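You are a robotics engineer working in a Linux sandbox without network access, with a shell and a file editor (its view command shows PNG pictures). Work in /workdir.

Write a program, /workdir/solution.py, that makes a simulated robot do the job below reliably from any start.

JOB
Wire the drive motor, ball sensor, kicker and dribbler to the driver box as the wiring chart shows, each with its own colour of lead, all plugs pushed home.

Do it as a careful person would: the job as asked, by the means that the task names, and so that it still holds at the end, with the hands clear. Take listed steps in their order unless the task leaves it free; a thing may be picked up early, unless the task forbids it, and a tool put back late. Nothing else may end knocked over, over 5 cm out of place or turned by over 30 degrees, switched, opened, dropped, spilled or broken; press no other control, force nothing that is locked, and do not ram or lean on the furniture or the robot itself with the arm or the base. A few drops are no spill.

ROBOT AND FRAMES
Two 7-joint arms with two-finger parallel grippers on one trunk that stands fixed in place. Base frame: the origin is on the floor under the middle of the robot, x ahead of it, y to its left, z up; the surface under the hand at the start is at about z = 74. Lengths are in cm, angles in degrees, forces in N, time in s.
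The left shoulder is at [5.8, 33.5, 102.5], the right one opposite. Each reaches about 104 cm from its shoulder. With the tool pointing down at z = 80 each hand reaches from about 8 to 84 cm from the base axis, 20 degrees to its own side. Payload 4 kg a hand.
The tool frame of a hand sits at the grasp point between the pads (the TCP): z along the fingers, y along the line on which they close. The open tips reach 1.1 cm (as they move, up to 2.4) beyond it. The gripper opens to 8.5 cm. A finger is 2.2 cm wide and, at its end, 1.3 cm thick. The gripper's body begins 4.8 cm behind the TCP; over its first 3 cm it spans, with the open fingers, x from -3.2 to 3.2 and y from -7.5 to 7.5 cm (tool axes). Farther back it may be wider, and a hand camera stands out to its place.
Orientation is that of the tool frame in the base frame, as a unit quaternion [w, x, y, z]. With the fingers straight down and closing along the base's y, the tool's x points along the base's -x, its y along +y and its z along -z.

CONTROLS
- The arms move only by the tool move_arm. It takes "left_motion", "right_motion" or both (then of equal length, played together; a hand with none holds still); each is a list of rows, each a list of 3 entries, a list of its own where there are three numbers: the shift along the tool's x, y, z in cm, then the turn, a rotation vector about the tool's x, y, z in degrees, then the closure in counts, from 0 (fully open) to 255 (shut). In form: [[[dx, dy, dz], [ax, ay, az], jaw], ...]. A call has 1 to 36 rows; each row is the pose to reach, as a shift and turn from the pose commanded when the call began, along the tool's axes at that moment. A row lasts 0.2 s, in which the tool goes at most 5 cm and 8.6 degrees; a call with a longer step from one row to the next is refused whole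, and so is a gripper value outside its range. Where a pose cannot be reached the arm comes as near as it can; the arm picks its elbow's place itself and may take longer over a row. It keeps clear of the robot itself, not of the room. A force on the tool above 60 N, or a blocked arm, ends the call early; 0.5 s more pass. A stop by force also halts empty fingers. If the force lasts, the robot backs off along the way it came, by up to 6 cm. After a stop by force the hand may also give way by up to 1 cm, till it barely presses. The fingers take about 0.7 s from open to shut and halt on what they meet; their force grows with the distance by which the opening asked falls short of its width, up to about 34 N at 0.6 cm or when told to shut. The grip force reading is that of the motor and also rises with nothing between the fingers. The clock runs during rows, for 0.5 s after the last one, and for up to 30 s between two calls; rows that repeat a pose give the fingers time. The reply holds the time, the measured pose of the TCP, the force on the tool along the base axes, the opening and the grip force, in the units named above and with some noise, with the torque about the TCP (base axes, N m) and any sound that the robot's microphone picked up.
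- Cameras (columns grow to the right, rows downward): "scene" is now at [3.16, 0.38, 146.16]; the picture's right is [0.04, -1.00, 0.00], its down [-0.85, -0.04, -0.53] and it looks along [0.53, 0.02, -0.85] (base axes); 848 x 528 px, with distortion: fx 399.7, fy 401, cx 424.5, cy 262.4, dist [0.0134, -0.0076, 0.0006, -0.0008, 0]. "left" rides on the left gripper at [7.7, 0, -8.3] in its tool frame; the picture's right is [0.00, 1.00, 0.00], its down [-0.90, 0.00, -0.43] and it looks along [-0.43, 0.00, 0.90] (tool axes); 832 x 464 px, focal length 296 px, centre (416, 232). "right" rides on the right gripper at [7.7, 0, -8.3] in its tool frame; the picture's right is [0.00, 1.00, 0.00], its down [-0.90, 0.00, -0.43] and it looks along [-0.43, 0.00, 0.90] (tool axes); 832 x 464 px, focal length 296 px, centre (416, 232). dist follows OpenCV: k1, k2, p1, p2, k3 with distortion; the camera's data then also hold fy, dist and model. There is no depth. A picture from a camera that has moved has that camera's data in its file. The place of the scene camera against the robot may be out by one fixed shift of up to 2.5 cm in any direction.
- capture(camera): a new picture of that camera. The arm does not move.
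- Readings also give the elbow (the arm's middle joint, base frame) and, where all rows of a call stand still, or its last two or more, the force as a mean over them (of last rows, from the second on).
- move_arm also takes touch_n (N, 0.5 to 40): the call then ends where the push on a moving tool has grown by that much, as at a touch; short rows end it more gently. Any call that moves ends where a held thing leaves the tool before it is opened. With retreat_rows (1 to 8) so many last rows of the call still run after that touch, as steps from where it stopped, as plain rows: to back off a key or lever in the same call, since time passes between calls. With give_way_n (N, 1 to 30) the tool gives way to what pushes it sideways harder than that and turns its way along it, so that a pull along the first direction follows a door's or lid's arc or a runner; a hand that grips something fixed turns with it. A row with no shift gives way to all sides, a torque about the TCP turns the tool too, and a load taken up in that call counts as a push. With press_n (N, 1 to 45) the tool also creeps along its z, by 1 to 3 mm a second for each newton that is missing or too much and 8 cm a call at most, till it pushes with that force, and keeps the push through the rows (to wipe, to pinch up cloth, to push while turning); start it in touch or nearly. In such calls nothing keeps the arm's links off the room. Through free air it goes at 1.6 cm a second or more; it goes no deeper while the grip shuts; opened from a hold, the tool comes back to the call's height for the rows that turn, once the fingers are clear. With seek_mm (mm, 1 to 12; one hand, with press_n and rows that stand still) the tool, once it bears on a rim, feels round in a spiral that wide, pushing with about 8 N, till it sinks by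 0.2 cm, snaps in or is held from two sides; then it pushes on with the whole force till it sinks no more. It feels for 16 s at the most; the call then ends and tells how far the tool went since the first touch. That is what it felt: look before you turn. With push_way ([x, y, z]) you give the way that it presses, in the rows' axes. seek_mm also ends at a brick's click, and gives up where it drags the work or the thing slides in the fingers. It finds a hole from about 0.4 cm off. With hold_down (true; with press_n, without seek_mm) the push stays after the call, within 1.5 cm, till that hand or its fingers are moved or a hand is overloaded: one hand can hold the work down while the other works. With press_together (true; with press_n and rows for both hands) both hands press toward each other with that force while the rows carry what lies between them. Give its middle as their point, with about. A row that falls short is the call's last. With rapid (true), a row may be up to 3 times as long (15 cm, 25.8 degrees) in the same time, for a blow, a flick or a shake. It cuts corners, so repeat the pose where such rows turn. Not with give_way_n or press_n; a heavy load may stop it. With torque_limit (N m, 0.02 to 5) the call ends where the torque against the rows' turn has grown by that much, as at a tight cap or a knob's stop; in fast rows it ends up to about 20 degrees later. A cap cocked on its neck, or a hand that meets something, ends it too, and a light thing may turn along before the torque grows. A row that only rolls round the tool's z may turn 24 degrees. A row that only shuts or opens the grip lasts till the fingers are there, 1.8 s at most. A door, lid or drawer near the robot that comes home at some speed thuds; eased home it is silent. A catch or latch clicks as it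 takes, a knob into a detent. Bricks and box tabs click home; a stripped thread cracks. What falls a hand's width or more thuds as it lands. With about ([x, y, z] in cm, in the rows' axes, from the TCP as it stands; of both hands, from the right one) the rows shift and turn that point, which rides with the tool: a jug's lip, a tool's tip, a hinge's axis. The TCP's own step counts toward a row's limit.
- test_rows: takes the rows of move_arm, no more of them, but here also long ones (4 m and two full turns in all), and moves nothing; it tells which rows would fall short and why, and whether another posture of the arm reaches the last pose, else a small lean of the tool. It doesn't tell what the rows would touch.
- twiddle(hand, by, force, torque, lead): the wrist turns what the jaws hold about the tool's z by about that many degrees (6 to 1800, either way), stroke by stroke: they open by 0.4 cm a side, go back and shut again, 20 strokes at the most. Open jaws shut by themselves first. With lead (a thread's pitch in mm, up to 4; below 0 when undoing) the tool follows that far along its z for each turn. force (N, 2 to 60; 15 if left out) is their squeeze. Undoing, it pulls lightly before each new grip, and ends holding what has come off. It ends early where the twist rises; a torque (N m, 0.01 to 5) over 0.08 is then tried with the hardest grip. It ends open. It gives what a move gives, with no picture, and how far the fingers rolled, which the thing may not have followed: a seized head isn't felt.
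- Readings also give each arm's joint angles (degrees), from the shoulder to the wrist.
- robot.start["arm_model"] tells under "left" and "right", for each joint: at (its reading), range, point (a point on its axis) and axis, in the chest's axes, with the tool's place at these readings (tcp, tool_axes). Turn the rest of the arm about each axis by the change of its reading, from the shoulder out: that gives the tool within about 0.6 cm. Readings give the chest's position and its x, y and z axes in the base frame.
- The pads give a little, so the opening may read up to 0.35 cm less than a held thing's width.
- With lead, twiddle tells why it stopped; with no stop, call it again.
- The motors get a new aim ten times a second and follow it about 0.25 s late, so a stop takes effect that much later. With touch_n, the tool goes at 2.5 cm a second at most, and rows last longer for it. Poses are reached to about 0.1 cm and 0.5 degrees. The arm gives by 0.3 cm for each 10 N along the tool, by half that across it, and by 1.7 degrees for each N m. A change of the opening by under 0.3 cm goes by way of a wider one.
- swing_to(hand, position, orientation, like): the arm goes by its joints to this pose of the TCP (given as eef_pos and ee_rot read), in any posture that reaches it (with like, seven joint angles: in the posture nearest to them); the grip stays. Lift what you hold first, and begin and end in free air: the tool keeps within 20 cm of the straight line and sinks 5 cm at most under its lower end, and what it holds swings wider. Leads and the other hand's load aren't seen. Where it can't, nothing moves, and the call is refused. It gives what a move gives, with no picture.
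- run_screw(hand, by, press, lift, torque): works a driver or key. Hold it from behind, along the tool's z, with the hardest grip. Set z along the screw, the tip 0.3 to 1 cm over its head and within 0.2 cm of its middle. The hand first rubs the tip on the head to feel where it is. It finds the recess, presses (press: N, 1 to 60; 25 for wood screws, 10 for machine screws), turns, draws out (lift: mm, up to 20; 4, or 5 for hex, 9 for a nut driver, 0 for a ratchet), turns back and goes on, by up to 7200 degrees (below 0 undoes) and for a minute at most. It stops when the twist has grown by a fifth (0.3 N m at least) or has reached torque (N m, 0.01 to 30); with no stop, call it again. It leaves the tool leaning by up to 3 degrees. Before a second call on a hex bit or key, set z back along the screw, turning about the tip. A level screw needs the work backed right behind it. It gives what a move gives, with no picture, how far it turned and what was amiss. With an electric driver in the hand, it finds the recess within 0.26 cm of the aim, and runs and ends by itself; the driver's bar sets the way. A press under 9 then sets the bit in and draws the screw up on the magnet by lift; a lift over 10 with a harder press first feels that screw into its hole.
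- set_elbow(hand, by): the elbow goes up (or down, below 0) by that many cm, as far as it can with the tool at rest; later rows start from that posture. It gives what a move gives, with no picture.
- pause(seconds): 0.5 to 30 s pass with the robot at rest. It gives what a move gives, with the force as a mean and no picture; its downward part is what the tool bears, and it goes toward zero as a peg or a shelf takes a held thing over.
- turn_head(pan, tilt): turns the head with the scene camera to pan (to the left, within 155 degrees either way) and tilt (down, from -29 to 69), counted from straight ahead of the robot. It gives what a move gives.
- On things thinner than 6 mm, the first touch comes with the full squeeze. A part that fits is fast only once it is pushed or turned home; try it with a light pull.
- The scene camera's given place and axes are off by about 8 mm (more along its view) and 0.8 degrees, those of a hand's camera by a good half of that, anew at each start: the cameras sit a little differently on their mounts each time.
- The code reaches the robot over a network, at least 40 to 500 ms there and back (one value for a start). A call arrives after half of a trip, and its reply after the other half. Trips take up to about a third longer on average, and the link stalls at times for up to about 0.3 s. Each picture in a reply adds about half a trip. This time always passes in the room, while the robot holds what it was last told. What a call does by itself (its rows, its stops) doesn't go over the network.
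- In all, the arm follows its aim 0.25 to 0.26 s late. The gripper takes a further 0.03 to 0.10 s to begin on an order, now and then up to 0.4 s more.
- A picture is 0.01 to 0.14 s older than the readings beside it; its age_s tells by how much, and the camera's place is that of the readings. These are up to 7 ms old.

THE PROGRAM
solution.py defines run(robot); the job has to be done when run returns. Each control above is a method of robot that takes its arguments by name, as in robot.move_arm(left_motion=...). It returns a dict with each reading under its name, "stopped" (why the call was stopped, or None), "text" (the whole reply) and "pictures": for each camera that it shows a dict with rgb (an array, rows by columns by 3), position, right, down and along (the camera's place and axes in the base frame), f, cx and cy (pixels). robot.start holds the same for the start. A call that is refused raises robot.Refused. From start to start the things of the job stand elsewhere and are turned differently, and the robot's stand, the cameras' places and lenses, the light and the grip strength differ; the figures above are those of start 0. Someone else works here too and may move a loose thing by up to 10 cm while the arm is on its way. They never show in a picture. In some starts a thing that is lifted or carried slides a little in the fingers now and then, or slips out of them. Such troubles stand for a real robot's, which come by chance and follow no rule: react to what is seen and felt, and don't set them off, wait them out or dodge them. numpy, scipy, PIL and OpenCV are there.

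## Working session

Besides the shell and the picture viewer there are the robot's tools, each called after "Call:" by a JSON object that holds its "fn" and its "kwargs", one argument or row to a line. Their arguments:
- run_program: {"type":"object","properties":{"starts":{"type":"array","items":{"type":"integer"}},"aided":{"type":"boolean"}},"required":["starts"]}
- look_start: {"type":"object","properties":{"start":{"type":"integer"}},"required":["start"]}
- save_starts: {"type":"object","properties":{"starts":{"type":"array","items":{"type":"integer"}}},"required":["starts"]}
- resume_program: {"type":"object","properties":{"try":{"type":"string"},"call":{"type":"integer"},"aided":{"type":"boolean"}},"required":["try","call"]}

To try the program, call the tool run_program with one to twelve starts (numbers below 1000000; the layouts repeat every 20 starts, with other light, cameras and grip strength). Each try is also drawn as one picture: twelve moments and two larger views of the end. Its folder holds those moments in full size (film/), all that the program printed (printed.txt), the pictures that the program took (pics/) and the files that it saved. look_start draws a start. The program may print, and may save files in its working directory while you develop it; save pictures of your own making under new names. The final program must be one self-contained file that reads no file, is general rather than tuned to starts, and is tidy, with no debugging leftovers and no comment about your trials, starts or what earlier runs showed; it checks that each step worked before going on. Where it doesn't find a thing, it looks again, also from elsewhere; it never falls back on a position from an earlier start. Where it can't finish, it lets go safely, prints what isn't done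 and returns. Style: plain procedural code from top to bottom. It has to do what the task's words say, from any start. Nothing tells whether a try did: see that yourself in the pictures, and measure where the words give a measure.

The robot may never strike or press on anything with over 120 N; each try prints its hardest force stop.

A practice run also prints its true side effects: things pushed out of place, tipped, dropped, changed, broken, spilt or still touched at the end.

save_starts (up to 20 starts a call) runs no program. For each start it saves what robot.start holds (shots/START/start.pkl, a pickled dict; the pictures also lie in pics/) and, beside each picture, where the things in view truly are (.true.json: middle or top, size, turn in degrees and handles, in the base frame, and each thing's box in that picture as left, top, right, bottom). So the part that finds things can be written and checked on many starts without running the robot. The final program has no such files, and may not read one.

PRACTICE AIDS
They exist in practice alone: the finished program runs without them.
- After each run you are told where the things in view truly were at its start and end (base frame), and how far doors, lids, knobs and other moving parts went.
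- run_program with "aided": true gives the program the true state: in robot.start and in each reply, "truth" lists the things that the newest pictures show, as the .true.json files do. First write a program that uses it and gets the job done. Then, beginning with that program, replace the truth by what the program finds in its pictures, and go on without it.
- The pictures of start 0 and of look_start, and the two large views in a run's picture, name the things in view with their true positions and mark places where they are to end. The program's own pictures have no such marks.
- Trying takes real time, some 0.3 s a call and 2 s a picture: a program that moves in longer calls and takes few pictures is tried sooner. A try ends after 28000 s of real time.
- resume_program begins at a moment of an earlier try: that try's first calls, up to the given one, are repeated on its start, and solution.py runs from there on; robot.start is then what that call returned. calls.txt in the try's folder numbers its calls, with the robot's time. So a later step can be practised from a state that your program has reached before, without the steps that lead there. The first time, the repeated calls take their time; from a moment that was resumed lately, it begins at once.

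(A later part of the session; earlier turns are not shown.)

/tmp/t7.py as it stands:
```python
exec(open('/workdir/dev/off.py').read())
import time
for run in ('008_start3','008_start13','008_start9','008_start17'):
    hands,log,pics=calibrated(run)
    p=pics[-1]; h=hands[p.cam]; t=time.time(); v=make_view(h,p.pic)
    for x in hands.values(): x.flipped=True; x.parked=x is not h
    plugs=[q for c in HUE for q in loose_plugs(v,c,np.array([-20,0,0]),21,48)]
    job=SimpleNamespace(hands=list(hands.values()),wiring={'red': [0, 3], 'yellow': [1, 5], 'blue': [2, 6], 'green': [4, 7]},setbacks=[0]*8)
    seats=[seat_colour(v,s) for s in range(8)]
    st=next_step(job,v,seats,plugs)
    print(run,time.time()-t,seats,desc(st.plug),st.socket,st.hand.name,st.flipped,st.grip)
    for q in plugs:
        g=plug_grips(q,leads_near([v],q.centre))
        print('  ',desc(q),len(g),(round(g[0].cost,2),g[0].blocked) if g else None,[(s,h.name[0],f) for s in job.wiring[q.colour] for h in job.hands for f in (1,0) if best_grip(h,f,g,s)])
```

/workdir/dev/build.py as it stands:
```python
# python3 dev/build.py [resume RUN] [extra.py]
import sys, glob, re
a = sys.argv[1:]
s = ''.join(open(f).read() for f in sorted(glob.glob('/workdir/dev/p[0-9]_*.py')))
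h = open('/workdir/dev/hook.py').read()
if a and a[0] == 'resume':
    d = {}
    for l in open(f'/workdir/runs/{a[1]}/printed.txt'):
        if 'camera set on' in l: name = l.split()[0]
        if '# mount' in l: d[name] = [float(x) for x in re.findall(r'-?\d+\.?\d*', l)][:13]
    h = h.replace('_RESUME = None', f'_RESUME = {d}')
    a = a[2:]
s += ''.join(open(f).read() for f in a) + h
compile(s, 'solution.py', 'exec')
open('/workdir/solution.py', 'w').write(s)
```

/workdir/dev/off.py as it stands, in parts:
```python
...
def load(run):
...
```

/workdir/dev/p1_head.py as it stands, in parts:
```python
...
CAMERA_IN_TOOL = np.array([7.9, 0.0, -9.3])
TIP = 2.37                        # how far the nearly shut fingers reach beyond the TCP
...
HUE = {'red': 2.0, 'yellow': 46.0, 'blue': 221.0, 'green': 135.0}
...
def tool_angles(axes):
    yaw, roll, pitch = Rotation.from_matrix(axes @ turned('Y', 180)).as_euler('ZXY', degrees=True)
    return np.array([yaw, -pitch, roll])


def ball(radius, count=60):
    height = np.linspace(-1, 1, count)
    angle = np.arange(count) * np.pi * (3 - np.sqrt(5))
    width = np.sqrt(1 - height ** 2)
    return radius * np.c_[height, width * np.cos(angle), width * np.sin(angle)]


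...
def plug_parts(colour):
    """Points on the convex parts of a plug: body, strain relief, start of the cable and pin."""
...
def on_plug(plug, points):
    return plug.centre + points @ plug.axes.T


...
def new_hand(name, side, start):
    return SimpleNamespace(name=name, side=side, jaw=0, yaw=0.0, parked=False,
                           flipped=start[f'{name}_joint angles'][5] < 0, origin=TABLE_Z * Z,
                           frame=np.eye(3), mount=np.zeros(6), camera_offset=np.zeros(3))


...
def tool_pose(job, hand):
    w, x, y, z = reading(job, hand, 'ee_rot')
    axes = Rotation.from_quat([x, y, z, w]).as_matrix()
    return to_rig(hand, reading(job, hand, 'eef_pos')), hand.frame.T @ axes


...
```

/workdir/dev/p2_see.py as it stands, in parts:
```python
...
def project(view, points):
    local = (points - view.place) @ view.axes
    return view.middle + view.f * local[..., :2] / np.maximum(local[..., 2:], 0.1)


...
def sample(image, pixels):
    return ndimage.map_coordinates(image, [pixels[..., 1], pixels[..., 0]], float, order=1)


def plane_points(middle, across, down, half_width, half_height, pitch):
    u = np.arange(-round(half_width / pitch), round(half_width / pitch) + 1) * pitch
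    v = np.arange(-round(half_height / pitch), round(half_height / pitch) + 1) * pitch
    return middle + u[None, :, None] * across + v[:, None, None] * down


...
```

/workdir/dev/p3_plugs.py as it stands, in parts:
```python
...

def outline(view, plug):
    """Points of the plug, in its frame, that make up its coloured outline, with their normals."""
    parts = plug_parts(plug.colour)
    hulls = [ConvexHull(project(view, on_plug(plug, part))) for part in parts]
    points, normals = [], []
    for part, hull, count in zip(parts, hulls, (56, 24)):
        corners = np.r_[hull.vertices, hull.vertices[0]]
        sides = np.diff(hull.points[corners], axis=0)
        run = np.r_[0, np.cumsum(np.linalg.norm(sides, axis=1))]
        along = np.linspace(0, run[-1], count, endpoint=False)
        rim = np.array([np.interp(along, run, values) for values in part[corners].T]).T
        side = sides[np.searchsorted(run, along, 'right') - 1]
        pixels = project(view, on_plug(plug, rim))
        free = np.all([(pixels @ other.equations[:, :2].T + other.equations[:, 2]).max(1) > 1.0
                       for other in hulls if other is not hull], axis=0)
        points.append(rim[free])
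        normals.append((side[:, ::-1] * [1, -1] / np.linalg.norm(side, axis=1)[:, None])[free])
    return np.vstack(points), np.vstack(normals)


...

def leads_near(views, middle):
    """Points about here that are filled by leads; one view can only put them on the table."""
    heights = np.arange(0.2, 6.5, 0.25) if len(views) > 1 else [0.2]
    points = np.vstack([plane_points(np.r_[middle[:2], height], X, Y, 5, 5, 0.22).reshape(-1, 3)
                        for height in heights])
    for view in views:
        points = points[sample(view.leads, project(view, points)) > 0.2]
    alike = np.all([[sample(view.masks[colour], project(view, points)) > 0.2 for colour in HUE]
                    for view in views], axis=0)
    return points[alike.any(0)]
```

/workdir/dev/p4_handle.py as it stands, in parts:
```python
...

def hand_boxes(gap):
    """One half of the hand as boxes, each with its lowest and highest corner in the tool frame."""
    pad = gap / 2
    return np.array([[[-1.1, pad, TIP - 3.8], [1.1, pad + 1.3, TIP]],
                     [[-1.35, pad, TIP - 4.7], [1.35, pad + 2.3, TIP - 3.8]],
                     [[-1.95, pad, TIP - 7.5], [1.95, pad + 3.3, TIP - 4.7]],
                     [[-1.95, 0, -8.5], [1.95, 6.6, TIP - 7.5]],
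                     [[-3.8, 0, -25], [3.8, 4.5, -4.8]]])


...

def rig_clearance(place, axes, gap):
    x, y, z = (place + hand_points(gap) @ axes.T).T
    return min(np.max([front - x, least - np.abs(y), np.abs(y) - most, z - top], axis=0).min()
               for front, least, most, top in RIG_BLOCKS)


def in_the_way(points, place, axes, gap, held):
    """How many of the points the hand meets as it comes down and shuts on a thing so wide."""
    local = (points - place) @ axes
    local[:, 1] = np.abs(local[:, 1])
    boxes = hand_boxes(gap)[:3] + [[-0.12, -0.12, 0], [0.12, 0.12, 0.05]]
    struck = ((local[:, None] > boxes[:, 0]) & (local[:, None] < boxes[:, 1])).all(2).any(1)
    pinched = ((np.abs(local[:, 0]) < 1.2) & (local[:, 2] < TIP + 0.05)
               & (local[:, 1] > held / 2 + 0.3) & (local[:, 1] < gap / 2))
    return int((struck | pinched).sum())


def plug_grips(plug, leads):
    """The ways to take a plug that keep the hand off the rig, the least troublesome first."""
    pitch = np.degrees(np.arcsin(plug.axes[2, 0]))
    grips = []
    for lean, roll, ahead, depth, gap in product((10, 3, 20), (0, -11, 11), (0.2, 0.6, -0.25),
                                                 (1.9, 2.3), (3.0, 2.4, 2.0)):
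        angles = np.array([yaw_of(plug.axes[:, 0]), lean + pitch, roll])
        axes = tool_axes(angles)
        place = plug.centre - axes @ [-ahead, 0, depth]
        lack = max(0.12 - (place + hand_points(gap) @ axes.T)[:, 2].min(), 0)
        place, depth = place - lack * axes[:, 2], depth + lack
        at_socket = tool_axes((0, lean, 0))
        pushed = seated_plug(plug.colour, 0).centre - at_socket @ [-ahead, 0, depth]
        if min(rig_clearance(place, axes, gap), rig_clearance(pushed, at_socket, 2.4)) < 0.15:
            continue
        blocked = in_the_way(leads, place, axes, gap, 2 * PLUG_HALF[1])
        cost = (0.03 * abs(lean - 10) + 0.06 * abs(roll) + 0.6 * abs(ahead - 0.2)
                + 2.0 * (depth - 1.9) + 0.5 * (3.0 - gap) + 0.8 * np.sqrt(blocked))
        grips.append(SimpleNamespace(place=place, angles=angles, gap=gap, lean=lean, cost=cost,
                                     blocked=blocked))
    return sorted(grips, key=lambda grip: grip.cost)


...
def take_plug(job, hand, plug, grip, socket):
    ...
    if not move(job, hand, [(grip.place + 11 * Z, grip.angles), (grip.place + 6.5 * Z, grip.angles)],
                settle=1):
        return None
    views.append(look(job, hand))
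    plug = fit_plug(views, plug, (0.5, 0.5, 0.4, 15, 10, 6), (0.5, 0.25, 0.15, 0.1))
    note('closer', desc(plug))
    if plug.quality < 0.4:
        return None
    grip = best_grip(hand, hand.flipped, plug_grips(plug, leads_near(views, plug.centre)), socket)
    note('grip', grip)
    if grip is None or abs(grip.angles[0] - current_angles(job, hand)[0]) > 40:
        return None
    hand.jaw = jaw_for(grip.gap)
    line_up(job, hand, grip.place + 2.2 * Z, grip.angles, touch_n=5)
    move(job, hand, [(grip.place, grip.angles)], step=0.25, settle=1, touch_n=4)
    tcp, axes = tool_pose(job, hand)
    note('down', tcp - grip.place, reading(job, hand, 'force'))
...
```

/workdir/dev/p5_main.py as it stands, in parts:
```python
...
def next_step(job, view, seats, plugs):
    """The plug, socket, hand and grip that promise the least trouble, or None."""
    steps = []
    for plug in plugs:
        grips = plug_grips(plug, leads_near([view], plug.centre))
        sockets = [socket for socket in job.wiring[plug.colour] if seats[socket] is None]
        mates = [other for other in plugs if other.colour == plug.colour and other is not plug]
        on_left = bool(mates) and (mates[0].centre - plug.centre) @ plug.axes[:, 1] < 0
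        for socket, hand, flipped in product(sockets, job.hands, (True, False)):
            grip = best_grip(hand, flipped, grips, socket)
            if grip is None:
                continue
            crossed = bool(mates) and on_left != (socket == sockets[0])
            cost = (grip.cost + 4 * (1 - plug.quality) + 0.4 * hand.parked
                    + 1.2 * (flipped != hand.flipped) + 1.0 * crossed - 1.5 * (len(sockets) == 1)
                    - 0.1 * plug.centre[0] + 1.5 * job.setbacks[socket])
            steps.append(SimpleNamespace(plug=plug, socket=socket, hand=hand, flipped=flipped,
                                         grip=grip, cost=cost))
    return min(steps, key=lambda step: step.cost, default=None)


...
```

```bash
cd /workdir && python3 - <<'EOF'
s=open('dev/p4_handle.py').read()
a=s.index('def hand_boxes(gap):'); b=s.index('def rig_clearance')
s=s[:a]+'''def hand_shape(gap):
    """Fingers and body, each by its half sizes along x and y at heights over the finger tips."""
    pad = gap / 2
    return (np.array([[0, 1.1, pad + 1.3], [3.6, 1.1, pad + 1.3], [4.3, 1.35, pad + 2.7],
                      [5.1, 1.35, pad + 3.3], [9.3, 1.35, 6.6], [10.3, 1.35, 6.4]]),
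            np.array([[4.5, 1.95, pad + 1.6], [7.1, 1.95, 2.6], [7.2, 3.2, 3.8], [10.2, 3.2, 3.8],
                      [10.3, 3.8, 4.3], [26, 4.5, 4.5]]))


@lru_cache
def hand_points(gap):
    edges = np.vstack([np.linspace(part[:-1], part[1:], 6).reshape(-1, 3)
                       for part in hand_shape(gap)])
    quarter = np.c_[edges[:, 1:], TIP - edges[:, 0]]
    return np.vstack([quarter * [x, y, 1] for x, y in product((-1, 1), (-1, 0, 1))]
                     + [CAMERA_IN_TOOL + ball(3.2)])


'''+s[b:]
a=s.index('    local = (points - place) @ axes\n    local[:, 1]'); b=s.index('def plug_grips')
s=s[:a]+'''    x, y, z = ((points - place) @ axes).T
    heights, half_x, half_y = hand_shape(gap)[0].T
    inner = min(held / 2 + 0.3, gap / 2 - 0.05)
    return int(np.sum((z < TIP + 0.05) & (np.abs(x) < np.interp(TIP - z, heights, half_x) + 0.12)
                      & (np.abs(y) > inner) & (np.abs(y) < np.interp(TIP - z, heights, half_y) + 0.12)))


'''+s[b:]
s=s.replace("leads_near(views, plug.centre)","leads_near(views, plug)")
open('dev/p4_handle.py','w').write(s)
s=open('dev/p5_main.py').read()
s=s.replace("leads_near([view], plug.centre)","leads_near([view], plug)")
open('dev/p5_main.py','w').write(s)
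s=open('dev/p3_plugs.py').read()
a=s.index('def leads_near')
s=s[:a]+'''def leads_near(views, plug):
    """Points round a plug that leads fill; with one view they can only be put on the table."""
    heights = np.arange(0.2, 6.5, 0.25) if len(views) > 1 else [0.2]
    points = np.vstack([plane_points(np.r_[plug.centre[:2], height], X, Y, 5, 5, 0.22)
                        .reshape(-1, 3) for height in heights])
    for view in views:
        points = points[sample(view.leads, project(view, points)) > 0.2]
    alike = np.all([[sample(view.masks[colour], project(view, points)) > 0.2 for colour in HUE]
                    for view in views], axis=0).any(0)
    own = np.all([outside(ConvexHull(project(view, on_plug(plug, plug_parts(plug.colour)[0]))),
                          project(view, points)) < 1.5 for view in views], axis=0)
    return points[alike & ~own]
'''
s=s.replace('''def outline(view, plug):''','''def outside(hull, pixels):
    return (pixels @ hull.equations[:, :2].T + hull.equations[:, 2]).max(1)


def outline(view, plug):''')
s=s.replace('''np.all([(pixels @ other.equations[:, :2].T + other.equations[:, 2]).max(1) > 1.0
                       for other in hulls if other is not hull], axis=0)''','''np.all([outside(other, pixels) > 1 for other in hulls if other is not hull], axis=0)''')
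open('dev/p3_plugs.py','w').write(s)
EOF
sed -i 's/leads_near(\[v\],q.centre)/leads_near([v],q)/; s/,\[(s,h.name\[0\],f).*$/,g[0].angles if g else 0)/' /tmp/t7.py; python3 /tmp/t7.py; python3 dev/build.py
```

```text
008_start3 3.9916865825653076 [None, None, None, None, None, None, None, None] yellow [-8.49 -6.75  0.7 ] ypr [107.4  -0.   -0.7] q 0.96 1 right True namespace(place=array([-8.4 , -7.04,  2.59]), angles=array([107.41,   3.04,   0.  ]), gap=3.0, lean=3, cost=np.float64(0.21), blocked=0)
   red [-22.92   3.08   0.7 ] ypr [-81.5   0.1   0.5] q 0.94 120 (np.float64(0.21), 0) [-81.54   2.87   0.  ]
   red [-18.02   4.28   0.7 ] ypr [-75.1  -0.1   1. ] q 0.92 120 (np.float64(0.21), 0) [-75.12   3.11   0.  ]
   yellow [-8.49 -6.75  0.7 ] ypr [107.4  -0.   -0.7] q 0.96 104 (np.float64(0.21), 0) [107.41   3.04   0.  ]
   yellow [-3.5  -5.23  0.7 ] ypr [107.5   0.1  -0.4] q 0.90 0 None 0
   blue [-6.22  7.75  0.7 ] ypr [-61.4  -0.1   0.8] q 0.89 108 (np.float64(0.21), 0) [-61.4    3.06   0.  ]
   blue [-10.85   5.44   0.7 ] ypr [-65.5   0.    0.9] q 0.89 120 (np.float64(0.21), 0) [-65.52   3.     0.  ]
   green [-22.52  -7.18   0.7 ] ypr [92.5 -0.  -1.5] q 0.92 120 (np.float64(0.21), 0) [92.51  3.03  0.  ]
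   green [-17.32  -6.97   0.7 ] ypr [93.   0.  -1.4] q 0.90 120 (np.float64(0.21), 0) [93.03  2.99  0.  ]
008_start13 3.2246766090393066 [None, None, None, None, None, None, None, None] yellow [ -6.27 -16.52   0.7 ] ypr [110.4  -0.   -0.6] q 1.00 1 right True namespace(place=array([ -6.17, -16.8 ,   2.59]), angles=array([110.41,   3.  ,   0.  ]), gap=3.0, lean=3, cost=np.float64(0.21), blocked=0)
   red [-21.65  12.26   0.7 ] ypr [-82.4  -0.    0.4] q 1.00 120 (np.float64(0.21), 0) [-82.37   3.02   0.  ]
   red [-26.83  11.68   0.7 ] ypr [-82.9  -0.1   0. ] q 0.92 120 (np.float64(0.21), 0) [-82.92   3.06   0.  ]
   yellow [ -6.27 -16.52   0.7 ] ypr [110.4  -0.   -0.6] q 1.00 64 (np.float64(0.21), 0) [110.41   3.     0.  ]
   yellow [ -1.39 -14.68   0.7 ] ypr [111.7  -0.   -0.4] q 0.94 0 None 0
   blue [-11.25  -0.98   0.7 ] ypr [-64.2   0.1   0.8] q 1.00 120 (np.float64(0.21), 0) [-64.23   2.91   0.  ]
   blue [-6.54  1.19  0.7 ] ypr [-64.4   0.2   0.6] q 1.00 108 (np.float64(0.21), 0) [-64.37   9.8    0.  ]
   green [-15.62   1.6    0.7 ] ypr [80.2  0.1 -0.9] q 0.96 120 (np.float64(0.21), 0) [80.21  2.94  0.  ]
   green [-20.78   2.37   0.7 ] ypr [80.7 -0.1 -0.7] q 0.94 120 (np.float64(0.21), 0) [80.67  3.11  0.  ]
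008_start9 3.5449881553649902 [None, None, None, None, None, None, None, None] yellow [-6.7  -6.27  0.7 ] ypr [117.1  -0.   -0.8] q 0.92 5 right True namespace(place=array([-6.56, -6.54,  2.59]), angles=array([117.07,   3.04,   0.  ]), gap=3.0, lean=3, cost=np.float64(0.21), blocked=0)
   red [-21.65   2.63   0.7 ] ypr [-77.    0.1   0.7] q 0.96 120 (np.float64(0.21), 0) [-77.03   2.89   0.  ]
   red [-26.74   1.53   0.7 ] ypr [-77.5   0.2   0.3] q 0.94 120 (np.float64(0.21), 0) [-77.52   9.82   0.  ]
   yellow [-11.35  -8.64   0.7 ] ypr [117.2  -0.   -0.9] q 1.00 120 (np.float64(0.21), 0) [117.16   3.02   0.  ]
   yellow [-6.7  -6.27  0.7 ] ypr [117.1  -0.   -0.8] q 0.92 66 (np.float64(0.21), 0) [117.07   3.04   0.  ]
   blue [-1.77 16.31  0.7 ] ypr [-119.2   -0.3    0.1] q 0.98 0 None 0
   blue [-6.38 18.75  0.7 ] ypr [-118.2   -0.4    0.2] q 0.95 42 (np.float64(0.21), 0) [-118.23    3.36    0.  ]
   green [-12.3  -17.73   0.7 ] ypr [94.9 -0.1 -1.1] q 0.98 120 (np.float64(0.21), 0) [94.92  3.11  0.  ]
   green [ -7.11 -17.22   0.7 ] ypr [95.2 -0.1 -0.8] q 0.90 78 (np.float64(0.8), 0) [95.16 10.08  0.  ]
008_start17 4.290668487548828 [None, None, None, None, None, None, None, None] yellow [ -9.32 -15.56   0.7 ] ypr [103.8  -0.1  -0.7] q 0.98 1 right True namespace(place=array([ -9.25, -15.85,   2.59]), angles=array([103.83,   3.08,   0.  ]), gap=3.0, lean=3, cost=np.float64(0.21), blocked=0)
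   red [-23.57   8.37   0.7 ] ypr [-125.5    0.    -0.5] q 0.90 120 (np.float64(0.21), 0) [-125.48    2.97    0.  ]
   red [-19.3    5.38   0.7 ] ypr [-125.1    0.    -0.1] q 0.88 120 (np.float64(0.21), 0) [-125.15    2.97    0.  ]
   yellow [ -9.32 -15.56   0.7 ] ypr [103.8  -0.1  -0.7] q 0.98 120 (np.float64(0.21), 0) [103.83   3.08   0.  ]
   yellow [ -4.26 -14.26   0.7 ] ypr [104.2  -0.1  -0.6] q 0.96 16 (np.float64(1.84), 0) [104.17   3.11 -11.  ]
   blue [-1.24 15.47  0.7 ] ypr [-71.3  -0.3   0.2] q 0.96 0 None 0
   blue [-4.83 12.06  0.7 ] ypr [-72.5  -0.2   0.5] q 0.90 58 (np.float64(0.91), 0) [-72.45  10.18   0.  ]
   green [-18.26  -6.89   0.7 ] ypr [107.   -0.   -1.2] q 0.96 120 (np.float64(0.21), 0) [106.98   3.01   0.  ]
   green [-23.22  -8.48   0.7 ] ypr [107.    0.   -1.2] q 0.94 120 (np.float64(0.21), 0) [107.     2.98   0.  ]
```

Call:
{"fn": "run_program", "kwargs": {
  "starts": [0]
}}

```text
start 0: the program ran to its end; ended at 859 s after 434 calls; force stops 0; side effects: none; picture: runs/009_start0/film.png
truly, at the start (base frame, cm): red lead middle [32.9, 18.1, 74.3]; red plug middle [31.0, 5.3, 74.7], turned 102.0 degrees; red plug middle [36.2, 5.6, 74.7], turned 50.0 degrees; yellow lead middle [39.9, -27.3, 74.4]; yellow plug middle [41.5, -14.2, 74.7], turned -110.0 degrees; yellow plug middle [46.5, -15.8, 74.7], turned 178.0 degrees; blue lead middle [45.1, 20.0, 74.3]; blue plug middle [46.4, 7.1, 74.7], turned -179.0 degrees; blue plug middle [51.4, 8.6, 74.7], turned 164.0 degrees; green lead middle [40.6, -13.1, 74.3]; green plug middle [40.4, -0.1, 74.7], turned 121.0 degrees; green plug middle [45.5, -1.1, 74.7], turned 90.0 degrees; wiring chart middle [74.7, -3.2, 87.3], turned -88.0 degrees
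truly, at the end (base frame, cm): red lead middle [42.2, 15.7, 75.7]; red plug middle [52.4, 1.9, 78.2], turned 115.0 degrees; red plug middle [52.6, 30.0, 78.3], turned -93.0 degrees; yellow lead middle [40.5, 8.0, 75.4]; yellow plug middle [45.4, -6.4, 75.2], turned 95.0 degrees; yellow plug middle [52.7, 17.0, 78.3], turned 75.0 degrees; blue lead middle [35.1, -1.3, 74.6]; blue plug middle [44.9, -16.8, 74.9], turned -10.0 degrees; blue plug middle [46.8, 8.6, 74.8], turned 1.0 degrees; green lead middle [41.8, -11.9, 74.3]; green plug middle [42.3, 0.9, 74.7], turned 151.0 degrees; green plug middle [45.9, 0.2, 74.7], turned 92.0 degrees
: 10.49, 'blocked': 126}
  # down [-0.13, 0.01, -0.1] [0.5, -0.3, -0.7]
  # gap 1.41 [0.4, 0.0, 0.4]
  # pic 82 call 377
  # hold [-0.39, -0.05, 2.42] 2.87 0.96 was [-0.25, 0.0, 2.22] 3.4
  # pic 83 call 385
  # hold [-0.32, -0.0, 2.37] 4.9 1.0 was [-0.25, 0.0, 2.22] 3.4
  # pushed [-0.39, 0.02, 0.03] [-9.5, 4.0, 2.0] [0.12, 0.1, 0.08]
  # pic 84 call 387
  # hold [-0.29, -0.03, 2.38] 3.54 0.94 was [-0.25, 0.0, 2.22] 3.4
  # pic 85 call 393
  # hold [-0.31, -0.02, 2.41] 4.7 0.98 was [-0.25, 0.0, 2.22] 3.4
  # pushed [-0.31, 0.03, -0.03] [-11.8, 4.5, 4.6] [0.08, 0.07, 0.12]
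  # pic 86 call 395
  # hold [-0.33, -0.04, 2.4] 3.78 0.98 was [-0.25, 0.0, 2.22] 3.4
  # FAILED
  # pic 87 call 404
  # survey 792.4 ['red', 'yellow', None, 'red', None, None, None, None] 
      yellow [-8.66, -6.33, 0.7] ypr [-44.8, -0.0, 0.5] q 0.96 
      blue [-7.25, 8.55, 0.7] ypr [0.7, 0.0, 0.6] q 0.96 
      blue [-9.08, -16.78, 0.7] ypr [-33.2, 0.1, -0.6] q 0.94 
      green [-8.14, 0.21, 0.7] ypr [85.3, -0.1, -0.8] q 0.81 
      green [-11.77, 0.91, 0.7] ypr [78.0, 0.2, -0.6] q 0.57
green plug to socket 7 with the right hand
  # step True 3.98 {'place': [-8.16, -0.09, 2.59], 'angles': [85.3, 3.1, 0.0], 'gap': 2.4, 'lean': 3, 'cost': 0.51, 'blocked': 0}
  # pic 88 call 412
  # close green [-8.14, 0.21, 0.7] ypr [85.3, -0.1, -0.8] q 0.00
  # FAILED
  # pic 89 call 416
  # survey 820.4 ['red', 'yellow', None, None, None, None, None, None] 
      red [0.06, 32.65, 0.7] ypr [1.1, -0.0, -0.1] q 0.53 
      yellow [-8.59, -6.36, 0.7] ypr [-45.2, 0.1, 0.5] q 0.94 
      blue [-9.07, -16.83, 0.7] ypr [-33.9, 0.0, -0.3] q 0.96 
      blue [-7.14, 8.49, 0.7] ypr [0.4, 0.2, 0.8] q 0.92 
      green [-8.08, 0.09, 0.7] ypr [84.6, -0.1, -0.9] q 0.88 
      green [-11.75, 0.76, 0.7] ypr [75.9, 0.1, -0.7] q 0.55
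blue plug to socket 2 with the right hand
  # step True 4.24 {'place': [-7.43, 8.49, 2.59], 'angles': [0.42, 2.84, 0.0], 'gap': 3.0, 'lean': 3, 'cost': 0.21, 'blocked': 0}
  # pic 90 call 420
  # close blue [-7.22, 8.49, 0.67] ypr [0.0, 2.5, -3.6] q 1.00
  # pic 91 call 422
  # closer blue [-7.19, 8.48, 0.61] ypr [0.0, 3.3, -3.1] q 0.98
  # grip {'place': [-7.78, 8.48, 2.51], 'angles': [0.01, -0.33, 0.0], 'gap': 3.0, 'lean': 3, 'cost': 0.45, 'blocked': 0}
  # stopped 427 stopped in row 6 (right hand): the force on the tool changed by as much as was asked; the commanded pose now l
  # down [-0.02, 0.12, 1.25] [0.8, -0.1, 0.5]
  # FAILED
Not done: too many attempts.
  # wall 1391 cpu 130
```

```bash
cd /workdir && grep -v '# pic' runs/009_start0/printed.txt | cut -c1-190 | grep -v '^      ' | head -150
```

```text
left camera set on the sockets to 0.11 px
  # mount [-0.47, -0.16, 0.26, 0.17, 0.1, -0.14] [53.96, -0.01, 73.94] 0.08 [-0.02, 0.08, 0.04] [8, 8, 6, 5, 5, 6, 7]
right camera set on the sockets to 0.09 px
  # mount [1.75, 0.47, -0.01, -0.33, -0.05, -0.28] [53.98, 1.55, 73.98] -0.06 [0.03, -0.09, -0.04] [8, 8, 5, 5, 0, 0, 7]
  # likeness [[0.8, 0.09, 0.14, 0.22], [0.09, 0.84, 0.19, -0.04], [0.03, 0.1, 0.75, -0.14], [0.26, 0.05, -0.05, 0.67]] 0.99
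  # likeness [[0.3, 0.87, 0.53, 0.1], [0.21, -0.16, 0.01, 0.9], [0.57, 0.16, 0.11, 0.01], [0.25, 0.51, 0.88, 0.28]] 0.71
{'red': [0, 3], 'yellow': [1, 5], 'blue': [2, 6], 'green': [4, 7]}
  # survey 126.2 [None, None, None, None, None, None, None, None] 
yellow plug to socket 5 with the right hand
  # step True 1.35 {'place': [-7.61, -16.39, 2.59], 'angles': [72.61, 3.06, 0.0], 'gap': 3.0, 'lean': 3, 'cost': 0.21, 'blocked': 0}
  # close yellow [-8.2, -15.93, 0.68] ypr [75.4, 0.3, -0.0] q 0.11
  # FAILED
  # survey 141.7 [None, None, None, None, None, None, None, None] 
blue plug to socket 6 with the right hand
  # step True 1.43 {'place': [-7.66, 7.4, 2.59], 'angles': [-71.73, 3.02, 0.0], 'gap': 3.0, 'lean': 3, 'cost': 0.21, 'blocked': 0}
  # close blue [-7.07, 7.44, 0.72] ypr [-65.7, -1.1, 0.3] q 0.20
  # FAILED
  # survey 156.6 [None, None, None, None, None, None, None, None] 
green plug to socket 7 with the right hand
  # step True 1.75 {'place': [-8.5, -1.6, 2.59], 'angles': [78.03, 2.97, 0.0], 'gap': 3.0, 'lean': 3, 'cost': 0.21, 'blocked': 0}
  # close green [-8.44, -1.31, 0.7] ypr [78.0, 0.0, -1.0] q 0.00
  # FAILED
  # survey 176.0 [None, None, None, None, None, None, None, None] 
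yellow plug to socket 1 with the right hand
  # step True 1.61 {'place': [-12.63, -14.78, 2.59], 'angles': [70.01, 3.03, 0.0], 'gap': 3.0, 'lean': 3, 'cost': 0.21, 'blocked': 0}
  # close yellow [-13.18, -14.33, 0.68] ypr [73.4, 0.4, -0.2] q 0.11
  # FAILED
  # survey 190.9 [None, None, None, None, None, None, None, None] 
green plug to socket 4 with the right hand
  # step True 2.03 {'place': [-13.69, -0.73, 2.64], 'angles': [78.52, 9.8, 0.0], 'gap': 3.0, 'lean': 10, 'cost': 0.21, 'blocked': 0}
  # close green [-13.58, -0.2, 0.7] ypr [78.5, 0.2, -1.1] q 0.00
  # FAILED
  # survey 206.9 [None, None, None, None, None, None, None, None] 
blue plug to socket 2 with the right hand
  # step True 2.35 {'place': [-7.63, 7.37, 2.59], 'angles': [-71.76, 3.06, 0.0], 'gap': 3.0, 'lean': 3, 'cost': 0.21, 'blocked': 0}
  # close blue [-7.11, 7.59, 0.71] ypr [-63.8, -0.8, 0.8] q 0.20
  # FAILED
  # survey 220.2 [None, None, None, None, None, None, None, None] 
red plug to socket 0 with the left hand
  # step True 2.7 {'place': [-17.8, 5.86, 2.59], 'angles': [-86.23, 3.02, 0.0], 'gap': 3.0, 'lean': 3, 'cost': 0.21, 'blocked': 0}
  # close red [-17.79, 5.52, 0.66] ypr [-86.2, 0.3, 4.3] q 1.00
  # closer red [-17.79, 5.53, 0.66] ypr [-86.1, 1.1, 4.1] q 1.00
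  # grip {'place': [-17.81, 5.79, 2.55], 'angles': [-86.13, 1.88, 0.0], 'gap': 3.0, 'lean': 3, 'cost': 0.21, 'blocked': 0}
  # down [-0.03, 0.07, 0.03] [0.2, 0.4, -0.6]
  # gap 1.41 [0.1, 0.3, 0.5]
  # hold [-0.49, -0.07, 2.23] 1.36 1.0 was [-0.27, 0.0, 1.94] 2.98
  # hold [-0.38, -0.03, 2.14] 4.4 1.0 was [-0.27, 0.0, 1.94] 2.98
  # pushed [-0.34, 0.02, -0.01] [-10.3, 0.0, 1.3] [0.04, 0.15, 0.03]
  # hold [-0.37, -0.02, 2.14] 4.1 0.96 was [-0.27, 0.0, 1.94] 2.98
  # hold [-0.42, -0.03, 2.17] 3.12 0.98 was [-0.27, 0.0, 1.94] 2.98
  # pushed [-0.35, 0.02, -0.01] [-10.2, 2.2, 4.1] [0.02, 0.06, 0.05]
  # hold [-0.39, -0.02, 2.16] 3.69 0.98 was [-0.27, 0.0, 1.94] 2.98
  # FAILED
  # survey 307.6 [None, None, None, None, None, None, None, None] 
red plug to socket 3 with the left hand
  # step True 2.58 {'place': [-22.96, 5.78, 2.59], 'angles': [-84.43, 2.91, 0.0], 'gap': 3.0, 'lean': 3, 'cost': 0.21, 'blocked': 0}
  # close red [-22.93, 5.49, 0.66] ypr [-84.1, 0.7, 4.4] q 1.00
  # closer red [-22.94, 5.49, 0.67] ypr [-84.0, 1.4, 4.2] q 1.00
  # grip {'place': [-22.96, 5.75, 2.56], 'angles': [-83.96, 1.58, 0.0], 'gap': 3.0, 'lean': 3, 'cost': 0.21, 'blocked': 0}
  # stopped 163 stopped in row 10 (left hand): the force on the tool changed by as much as was asked; the commanded pose now l
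  # down [0.11, 0.05, -0.11] [0.0, 0.4, 0.6]
  # gap 1.39 [0.2, -0.1, 2.4]
  # hold [-0.35, -0.08, 1.99] 4.92 0.78 was [-0.23, -0.0, 1.86] 3.12
  # hold [-0.31, -0.01, 2.06] 3.86 0.96 was [-0.23, -0.0, 1.86] 3.12
  # pushed [-0.38, 0.04, -0.02] [-9.9, 3.3, 2.2] [0.08, 0.13, 0.12]
  # hold [-0.35, -0.04, 2.05] 2.54 0.96 was [-0.23, -0.0, 1.86] 3.12
  # hold [-0.3, -0.0, 2.05] 3.83 0.98 was [-0.23, -0.0, 1.86] 3.12
  # pushed [-0.16, 0.01, -0.03] [-8.6, 4.9, 4.1] [0.07, 0.05, 0.09]
  # seat 3 red [-1.62, 1.79, 4.25] ypr [0.0, 0.0, 1.3] q 1.00
  # FAILED
  # survey 380.0 [None, None, None, 'red', None, None, None, None] 
yellow plug to socket 5 with the left hand
  # step True 2.62 {'place': [-7.65, -16.3, 2.59], 'angles': [72.32, 3.16, 0.0], 'gap': 3.0, 'lean': 3, 'cost': 0.21, 'blocked': 0}
  # close yellow [-7.52, -16.01, 0.67] ypr [72.1, 0.7, -3.4] q 0.96
  # closer yellow [-7.51, -16.0, 0.62] ypr [72.0, 1.9, -3.5] q 0.99
  # grip {'place': [-7.58, -16.22, 2.51], 'angles': [72.04, 1.07, 0.0], 'gap': 3.0, 'lean': 3, 'cost': 0.21, 'blocked': 0}
  # down [0.13, 0.01, -0.02] [0.6, -0.5, -0.7]
  # gap 1.42 [0.1, -0.7, 1.0]
  # hold [-0.3, -0.03, 2.05] 2.11 1.0 was [-0.16, 0.0, 1.9] 2.94
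  # hold [-0.22, -0.0, 2.02] 2.03 0.96 was [-0.16, 0.0, 1.9] 2.94
  # pushed [-0.51, 0.0, -0.18] [-13.1, 4.6, 2.0] [0.06, 0.19, 0.13]
  # hold [-0.26, -0.01, 2.03] 0.1 0.98 was [-0.16, 0.0, 1.9] 2.94
  # hold [-0.24, -0.02, 2.07] 1.81 0.91 was [-0.16, 0.0, 1.9] 2.94
  # pushed [-0.52, 0.03, -0.15] [-11.0, 0.8, 0.4] [0.03, 0.24, 0.05]
  # hold [-0.25, -0.04, 2.07] 0.0 0.93 was [-0.16, 0.0, 1.9] 2.94
  # FAILED
  # survey 455.5 [None, None, None, 'red', None, None, None, None] 
red plug to socket 0 with the left hand
  # step True 2.39 {'place': [-9.64, 29.9, 2.93], 'angles': [10.26, 9.62, 0.0], 'gap': 3.0, 'lean': 10, 'cost': 0.8, 'blocked': 0}
  # close red [-9.0, 29.97, 0.67] ypr [9.2, 1.1, 4.6] q 0.93
  # closer red [-8.99, 29.97, 0.65] ypr [9.0, 1.7, 3.9] q 0.95
  # grip {'place': [-9.62, 30.35, 3.09], 'angles': [9.04, 18.29, -11.0], 'gap': 2.0, 'lean': 20, 'cost': 7.39, 'blocked': 30}
  # down [0.03, -0.14, 0.03] [0.9, -0.4, 0.3]
  # gap 1.51 [-1.2, 0.0, 3.1]
  # hold [0.06, -0.02, 2.72] 20.32 0.92 was [0.3, 0.0, 2.61] 20.27
  # hold [0.11, -0.02, 2.66] 19.6 0.96 was [0.3, 0.0, 2.61] 20.27
  # 249 heard: snap
  # pushed [-0.11, 0.01, 0.01] [-9.3, 0.7, 2.9] [0.03, 0.12, 0.0]
  # seat 0 red [-1.32, 29.97, 4.25] ypr [0.5, 0.1, 3.9] q 1.00
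  # survey 511.5 ['red', None, None, 'red', None, None, None, None] 
blue plug to socket 6 with the left hand
  # step True 2.63 {'place': [-7.77, 7.53, 2.64], 'angles': [-71.91, 9.97, 0.0], 'gap': 3.0, 'lean': 10, 'cost': 0.22, 'blocked': 0}
  # close blue [-7.57, 6.99, 0.66] ypr [-71.7, 1.0, 4.0] q 0.98
  # closer blue [-7.59, 7.0, 0.67] ypr [-71.8, 1.9, 3.8] q 1.00
  # grip {'place': [-8.08, 7.09, 2.9], 'angles': [-71.82, 1.13, 11.0], 'gap': 2.0, 'lean': 3, 'cost': 2.12, 'blocked': 0}
  # down [0.04, -0.13, -0.11] [0.9, -0.9, -0.6]
  # gap 1.44 [-0.7, -1.1, 2.4]
  # hold [-0.26, -0.06, 2.33] 2.62 1.0 was [-0.08, 0.0, 2.23] 2.74
  # hold [-0.22, -0.04, 2.43] 0.71 1.0 was [-0.08, 0.0, 2.23] 2.74
  # pushed [-0.45, 0.04, -0.17] [-10.7, 3.7, 0.9] [0.1, 0.17, 0.08]
  # hold [-0.22, -0.04, 2.38] 1.5 1.0 was [-0.08, 0.0, 2.23] 2.74
  # hold [-0.15, -0.01, 2.41] 1.74 1.0 was [-0.08, 0.0, 2.23] 2.74
  # pushed [-0.39, 0.03, -0.1] [-10.1, 3.5, -0.6] [0.09, 0.21, 0.09]
  # hold [-0.21, -0.04, 2.43] 1.52 1.0 was [-0.08, 0.0, 2.23] 2.74
  # FAILED
  # survey 585.4 ['red', None, None, 'red', None, None, None, None] 
blue plug to socket 2 with the left hand
  # step True 2.53 {'place': [-3.41, 5.88, 2.59], 'angles': [2.23, 2.93, 0.0], 'gap': 3.0, 'lean': 3, 'cost': 0.21, 'blocked': 0}
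  # close blue [-2.98, 5.95, 0.67] ypr [2.4, 0.8, 4.2] q 0.98
  # closer blue [-3.03, 5.9, 0.79] ypr [3.7, 5.2, 5.0] q 0.98
  # grip {'place': [-3.45, 6.31, 3.05], 'angles': [3.75, 4.8, -11.0], 'gap': 3.0, 'lean': 10, 'cost': 1.52, 'blocked': 0}
  # down [0.02, 0.01, -0.09] [-0.3, 0.2, 1.1]
  # gap 1.48 [-2.5, -0.8, 2.6]
  # hold [-0.34, -0.02, 2.58] 8.7 0.98 was [-0.27, 0.0, 2.37] 9.99
  # hold [-0.33, -0.04, 2.6] 8.18 1.0 was [-0.27, 0.0, 2.37] 9.99
  # pushed [-0.44, 0.01, -0.02] [-10.7, 0.1, 3.1] [-0.03, 0.16, 0.03]
  # hold [-0.32, -0.02, 2.58] 7.71 1.0 was [-0.27, 0.0, 2.37] 9.99
  # hold [-0.32, -0.05, 2.64] 8.58 1.0 was [-0.27, 0.0, 2.37] 9.99
  # pushed [-0.4, 0.02, -0.02] [-11.3, 1.3, 3.1] [0.05, 0.16, 0.03]
  # hold [-0.37, -0.04, 2.62] 7.14 1.0 was [-0.27, 0.0, 2.37] 9.99
  # stopped 328 stopped in row 9 (left hand): the force on the tool changed by as much as was asked; the commanded pose now li
  # FAILED
  # survey 651.8 ['red', None, None, 'red', None, None, None, None] 
yellow plug to socket 1 with the left hand
  # step True 3.12 {'place': [-9.94, -5.3, 2.64], 'angles': [2.44, 9.96, 0.0], 'gap': 2.4, 'lean': 10, 'cost': 0.52, 'blocked': 0}
  # close yellow [-9.4, -4.96, 0.7] ypr [3.3, -0.1, 5.5] q 0.91
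  # closer yellow [-9.58, -5.16, 1.23] ypr [3.3, 0.6, 7.4] q 0.91
  # grip {'place': [-10.13, -5.62, 3.42], 'angles': [3.29, 9.36, 11.0], 'gap': 2.0, 'lean': 10, 'cost': 5.8, 'blocked': 23}
  # down [0.12, 0.03, -0.01] [0.2, -0.3, 0.4]
  # gap 1.38 [-0.4, 0.1, 0.0]
  # hold [-0.26, -0.05, 2.39] 9.35 1.0 was [-0.09, -0.0, 2.26] 9.86
  # hold [-0.32, -0.03, 2.38] 9.43 1.0 was [-0.09, -0.0, 2.26] 9.86
  # 355 heard: snap
  # pushed [-0.11, 0.03, -0.13] [-9.0, -0.1, 0.0] [0.02, 0.2, 0.04]
  # seat 1 yellow [-1.48, 16.98, 4.25] ypr [0.1, 0.1, 2.2] q 1.00
  # survey 716.9 ['red', 'yellow', None, 'red', None, None, None, None] 
yellow plug to socket 5 with the left hand
  # step True 3.21 {'place': [-11.59, -7.79, 2.64], 'angles': [-59.18, 10.0, 0.0], 'gap': 3.0, 'lean': 10, 'cost': 0.6, 'blocked': 0}
  # close yellow [-11.15, -8.65, 0.67] ypr [-60.0, 1.1, 2.7] q 0.89
  # closer yellow [-11.16, -8.66, 0.69] ypr [-59.0, 4.2, 2.5] q 0.90
```

View /workdir/runs/009_start0/film.png

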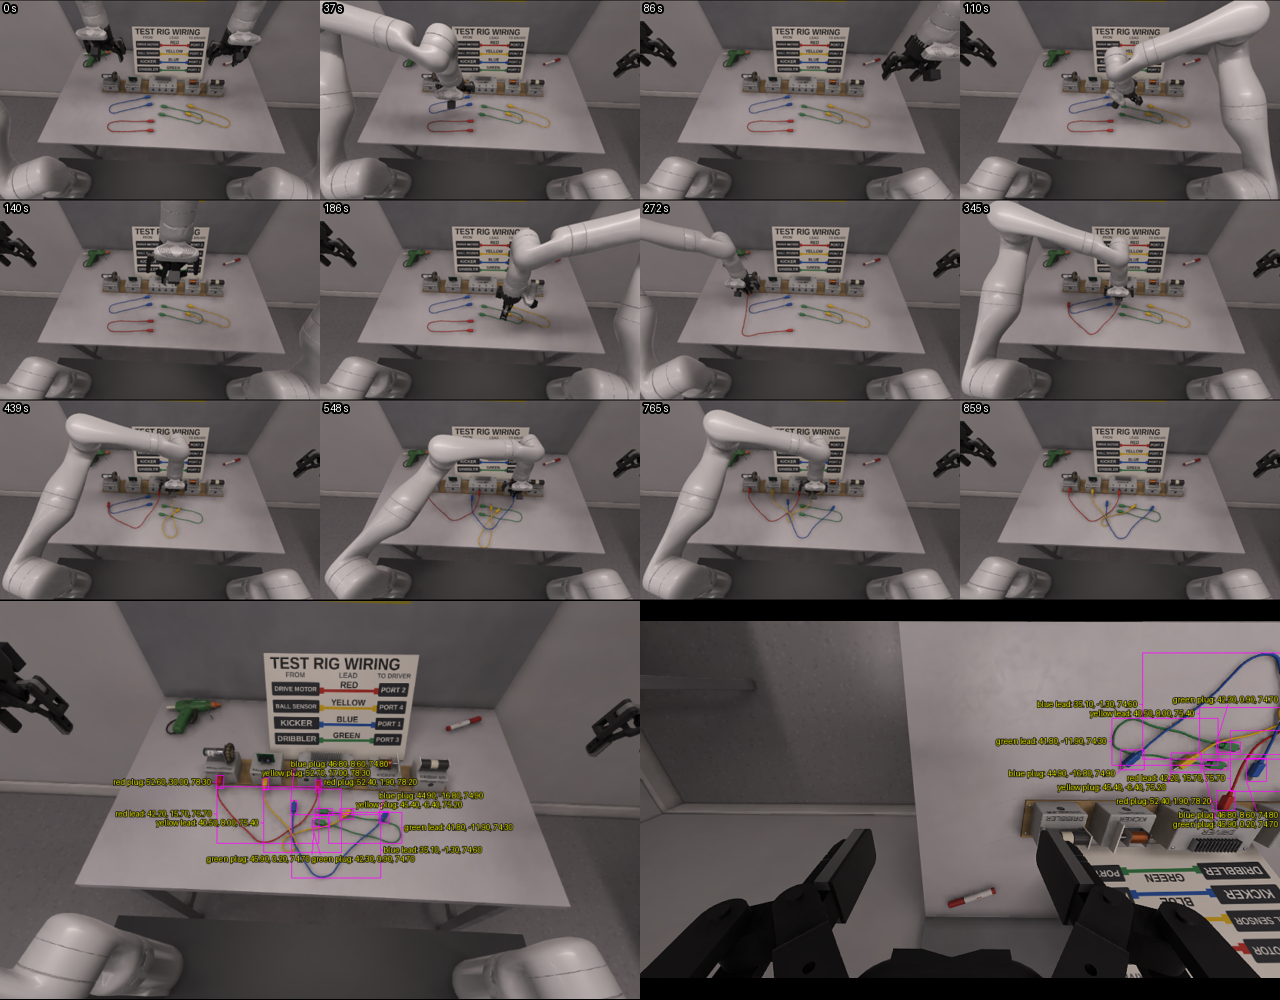

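```bash
cd /workdir && cat > dev/calls.py <<'EOF'
exec(open('/workdir/dev/off.py').read())
run,a,b=sys.argv[1],int(sys.argv[2]),int(sys.argv[3])
start,log,pics=load(run)
for n,(name,kw,r) in enumerate(log,1):
    if not a<=n<=b: continue
    if isinstance(r,str) or name=='capture': print(n,name); continue
    h='left' if 'left_motion' in kw or kw.get('hand')=='left' else 'right'
    if name=='pause': h=sys.argv[4] if len(sys.argv)>4 else h
    rows=kw.get(h+'_motion',[]); hand=new_hand(h,1,start)
    ang=tool_angles(tool_pose(SimpleNamespace(now=r),hand)[1])
    print(n,name,h[0],r['time'],len(rows),np.round(rows[-1][0],2) if rows else '',rows[-1][2] if rows else '',{k:v for k,v in kw.items() if 'motion' not in k and k not in('hand','like','orientation','position')},r[h+'_eef_pos'],ang.round(1),r.get(h+'_mean force',r[h+'_force']),r[h+'_finger_gap'],(r['stopped'] or '')[:30], 'SNAP' if 'snap' in r['text'] else '')
EOF
grep -n -B3 -m2 pushed runs/009_start0/printed.txt | grep pic; python3 dev/calls.py 009_start0 118 146; tail -3 runs/009_start0/calls.txt
```

```text
134-  # pic 31 call 132
139-  # pic 33 call 140
118 move_arm l 243.0 6 [0.12 0.05 4.24] 165 {'touch_n': 5} [36.21, 5.8, 78.68] [-85.9   1.9   0. ] [-0.5, -0.1, 0.7] 3.0  
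119 move_arm l 244.1 2 [-0.03 -0.07 -0.01] 165 {'touch_n': 5} [36.12, 5.77, 78.68] [-86.4   1.9   0.1] [-0.1, 0.4, 0.8] 3.0  
120 move_arm l 246.8 10 [0.06 0.01 2.19] 165 {'touch_n': 4} [36.11, 5.83, 76.52] [-85.9   1.9   0. ] [0.2, 0.4, -0.6] 3.0  
121 move_arm l 248.5 3 [0 0 0] 255 {} [36.12, 5.83, 76.53] [-85.9   1.9   0. ] [-0.14, 0.12, 0.39] 1.41  
122 capture
123 move_arm l 251.9 3 [-0.19  0.   -5.83] 255 {'touch_n': 7} [36.01, 5.67, 82.39] [-85.9   1.9   0.1] [0.7, 0.1, -1.1] 1.41  
124 move_arm l 257.9 7 [11.76  5.82 -0.38] 255 {'touch_n': 7} [41.13, 17.87, 82.44] [-43.2   2.3   0.1] [0.1, -0.1, 0.5] 1.41  
125 set_elbow l 259.2 0   {'by': -5.15505809467383} [41.15, 17.9, 82.42] [-43.1   2.3   0.1] [-0.8, 0.8, -0.6] 1.41  
126 move_arm l 265.1 7 [ 4.77 12.08 -0.13] 255 {'touch_n': 7} [45.74, 29.92, 82.32] [ 0.3  2.7 -0. ] [0.0, 0.1, -0.7] 1.41  
127 move_arm l 268.6 3 [-4.69  0.04  2.43] 255 {'touch_n': 7} [50.49, 29.84, 79.98] [-0.2  3.2 -0.1] [0.3, -0.8, 0.4] 1.41  
128 move_arm l 269.6 2 [-0.06  0.15 -0.13] 255 {'touch_n': 7} [50.62, 30.16, 80.32] [ 0.3  3.2 -0. ] [-0.3, -0.3, -0.9] 1.41  
129 move_arm l 270.7 2 [ 0.09 -0.17  0.2 ] 255 {'touch_n': 7} [50.65, 29.96, 80.05] [ 0.3  2.7 -0. ] [-0.1, 0.4, -0.2] 1.41  
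130 move_arm l 271.8 2 [ 0.1   0.03 -0.07] 255 {'touch_n': 7} [50.48, 30.1, 80.15] [-0.2  2.7 -0.1] [-0.1, -0.4, -0.1] 1.41  
131 move_arm l 272.8 2 [-0.06 -0.11  0.04] 255 {'touch_n': 7} [50.59, 30.0, 80.14] [-0.2  3.2  0. ] [0.1, -0.2, -0.8] 1.41  
132 capture
133 move_arm l 278.0 20 [-1.84  0.01  0.1 ] 255 {'touch_n': 19} [51.82, 30.0, 80.11] [0.  2.4 0.3] [-10.3, 0.0, 1.3] 1.41  
134 capture
135 move_arm l 280.2 5 [ 1.26 -0.   -0.05] 255 {} [51.09, 29.94, 80.07] [0.1 3.2 0.2] [0.8, -0.5, -0.4] 1.41  
136 move_arm l 281.3 2 [ 0.54  0.05 -0.07] 255 {'touch_n': 7} [50.63, 29.97, 80.16] [0.1 3.2 0.2] [-0.1, 0.2, -0.4] 1.41  
137 move_arm l 282.4 2 [0.09 0.02 0.04] 255 {'touch_n': 7} [50.64, 29.97, 80.04] [ 0.2  2.6 -0.3] [-0.2, 0.1, 0.0] 1.41  
138 move_arm l 283.5 2 [ 0.09  0.02 -0.08] 255 {'touch_n': 7} [50.52, 30.07, 80.15] [-0.3  3.1  0.2] [-0.2, 1.1, -0.4] 1.41  
139 move_arm l 284.5 2 [-0.02 -0.08  0.04] 255 {'touch_n': 7} [50.54, 29.94, 80.03] [0.1 3.1 0.2] [0.3, 0.0, 0.1] 1.41  
140 capture
141 move_arm l 289.7 20 [-1.9 -0.   0.1] 255 {'touch_n': 19} [51.81, 30.01, 80.11] [ 0.2  2.5 -0. ] [-10.2, 2.2, 4.1] 1.41  
142 capture
143 move_arm l 291.9 5 [ 1.25  0.   -0.06] 255 {} [51.03, 30.03, 80.19] [ 0.2  3.1 -0.1] [-0.4, 0.9, 0.6] 1.41  
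144 move_arm l 295.2 3 [ 6.48  0.02 -0.35] 255 {'touch_n': 8} [44.51, 29.91, 80.19] [ 0.2  3.  -0. ] [0.5, 0.3, -0.3] 1.41  
145 move_arm l 297.7 9 [0.18 0.   3.37] 255 {'touch_n': 4} [44.53, 30.02, 76.84] [ 0.2  3.  -0.1] [0.6, 0.5, 2.7] 1.41  
146 move_arm l 299.2 3 [0 0 0] 165 {} [44.53, 30.02, 76.83] [ 0.2  3.  -0.1] [0.06, 0.13, 0.4] 3.0  
432 854.2 s move_arm
433 856.8 s move_arm
434 858.9 s swing_to
```

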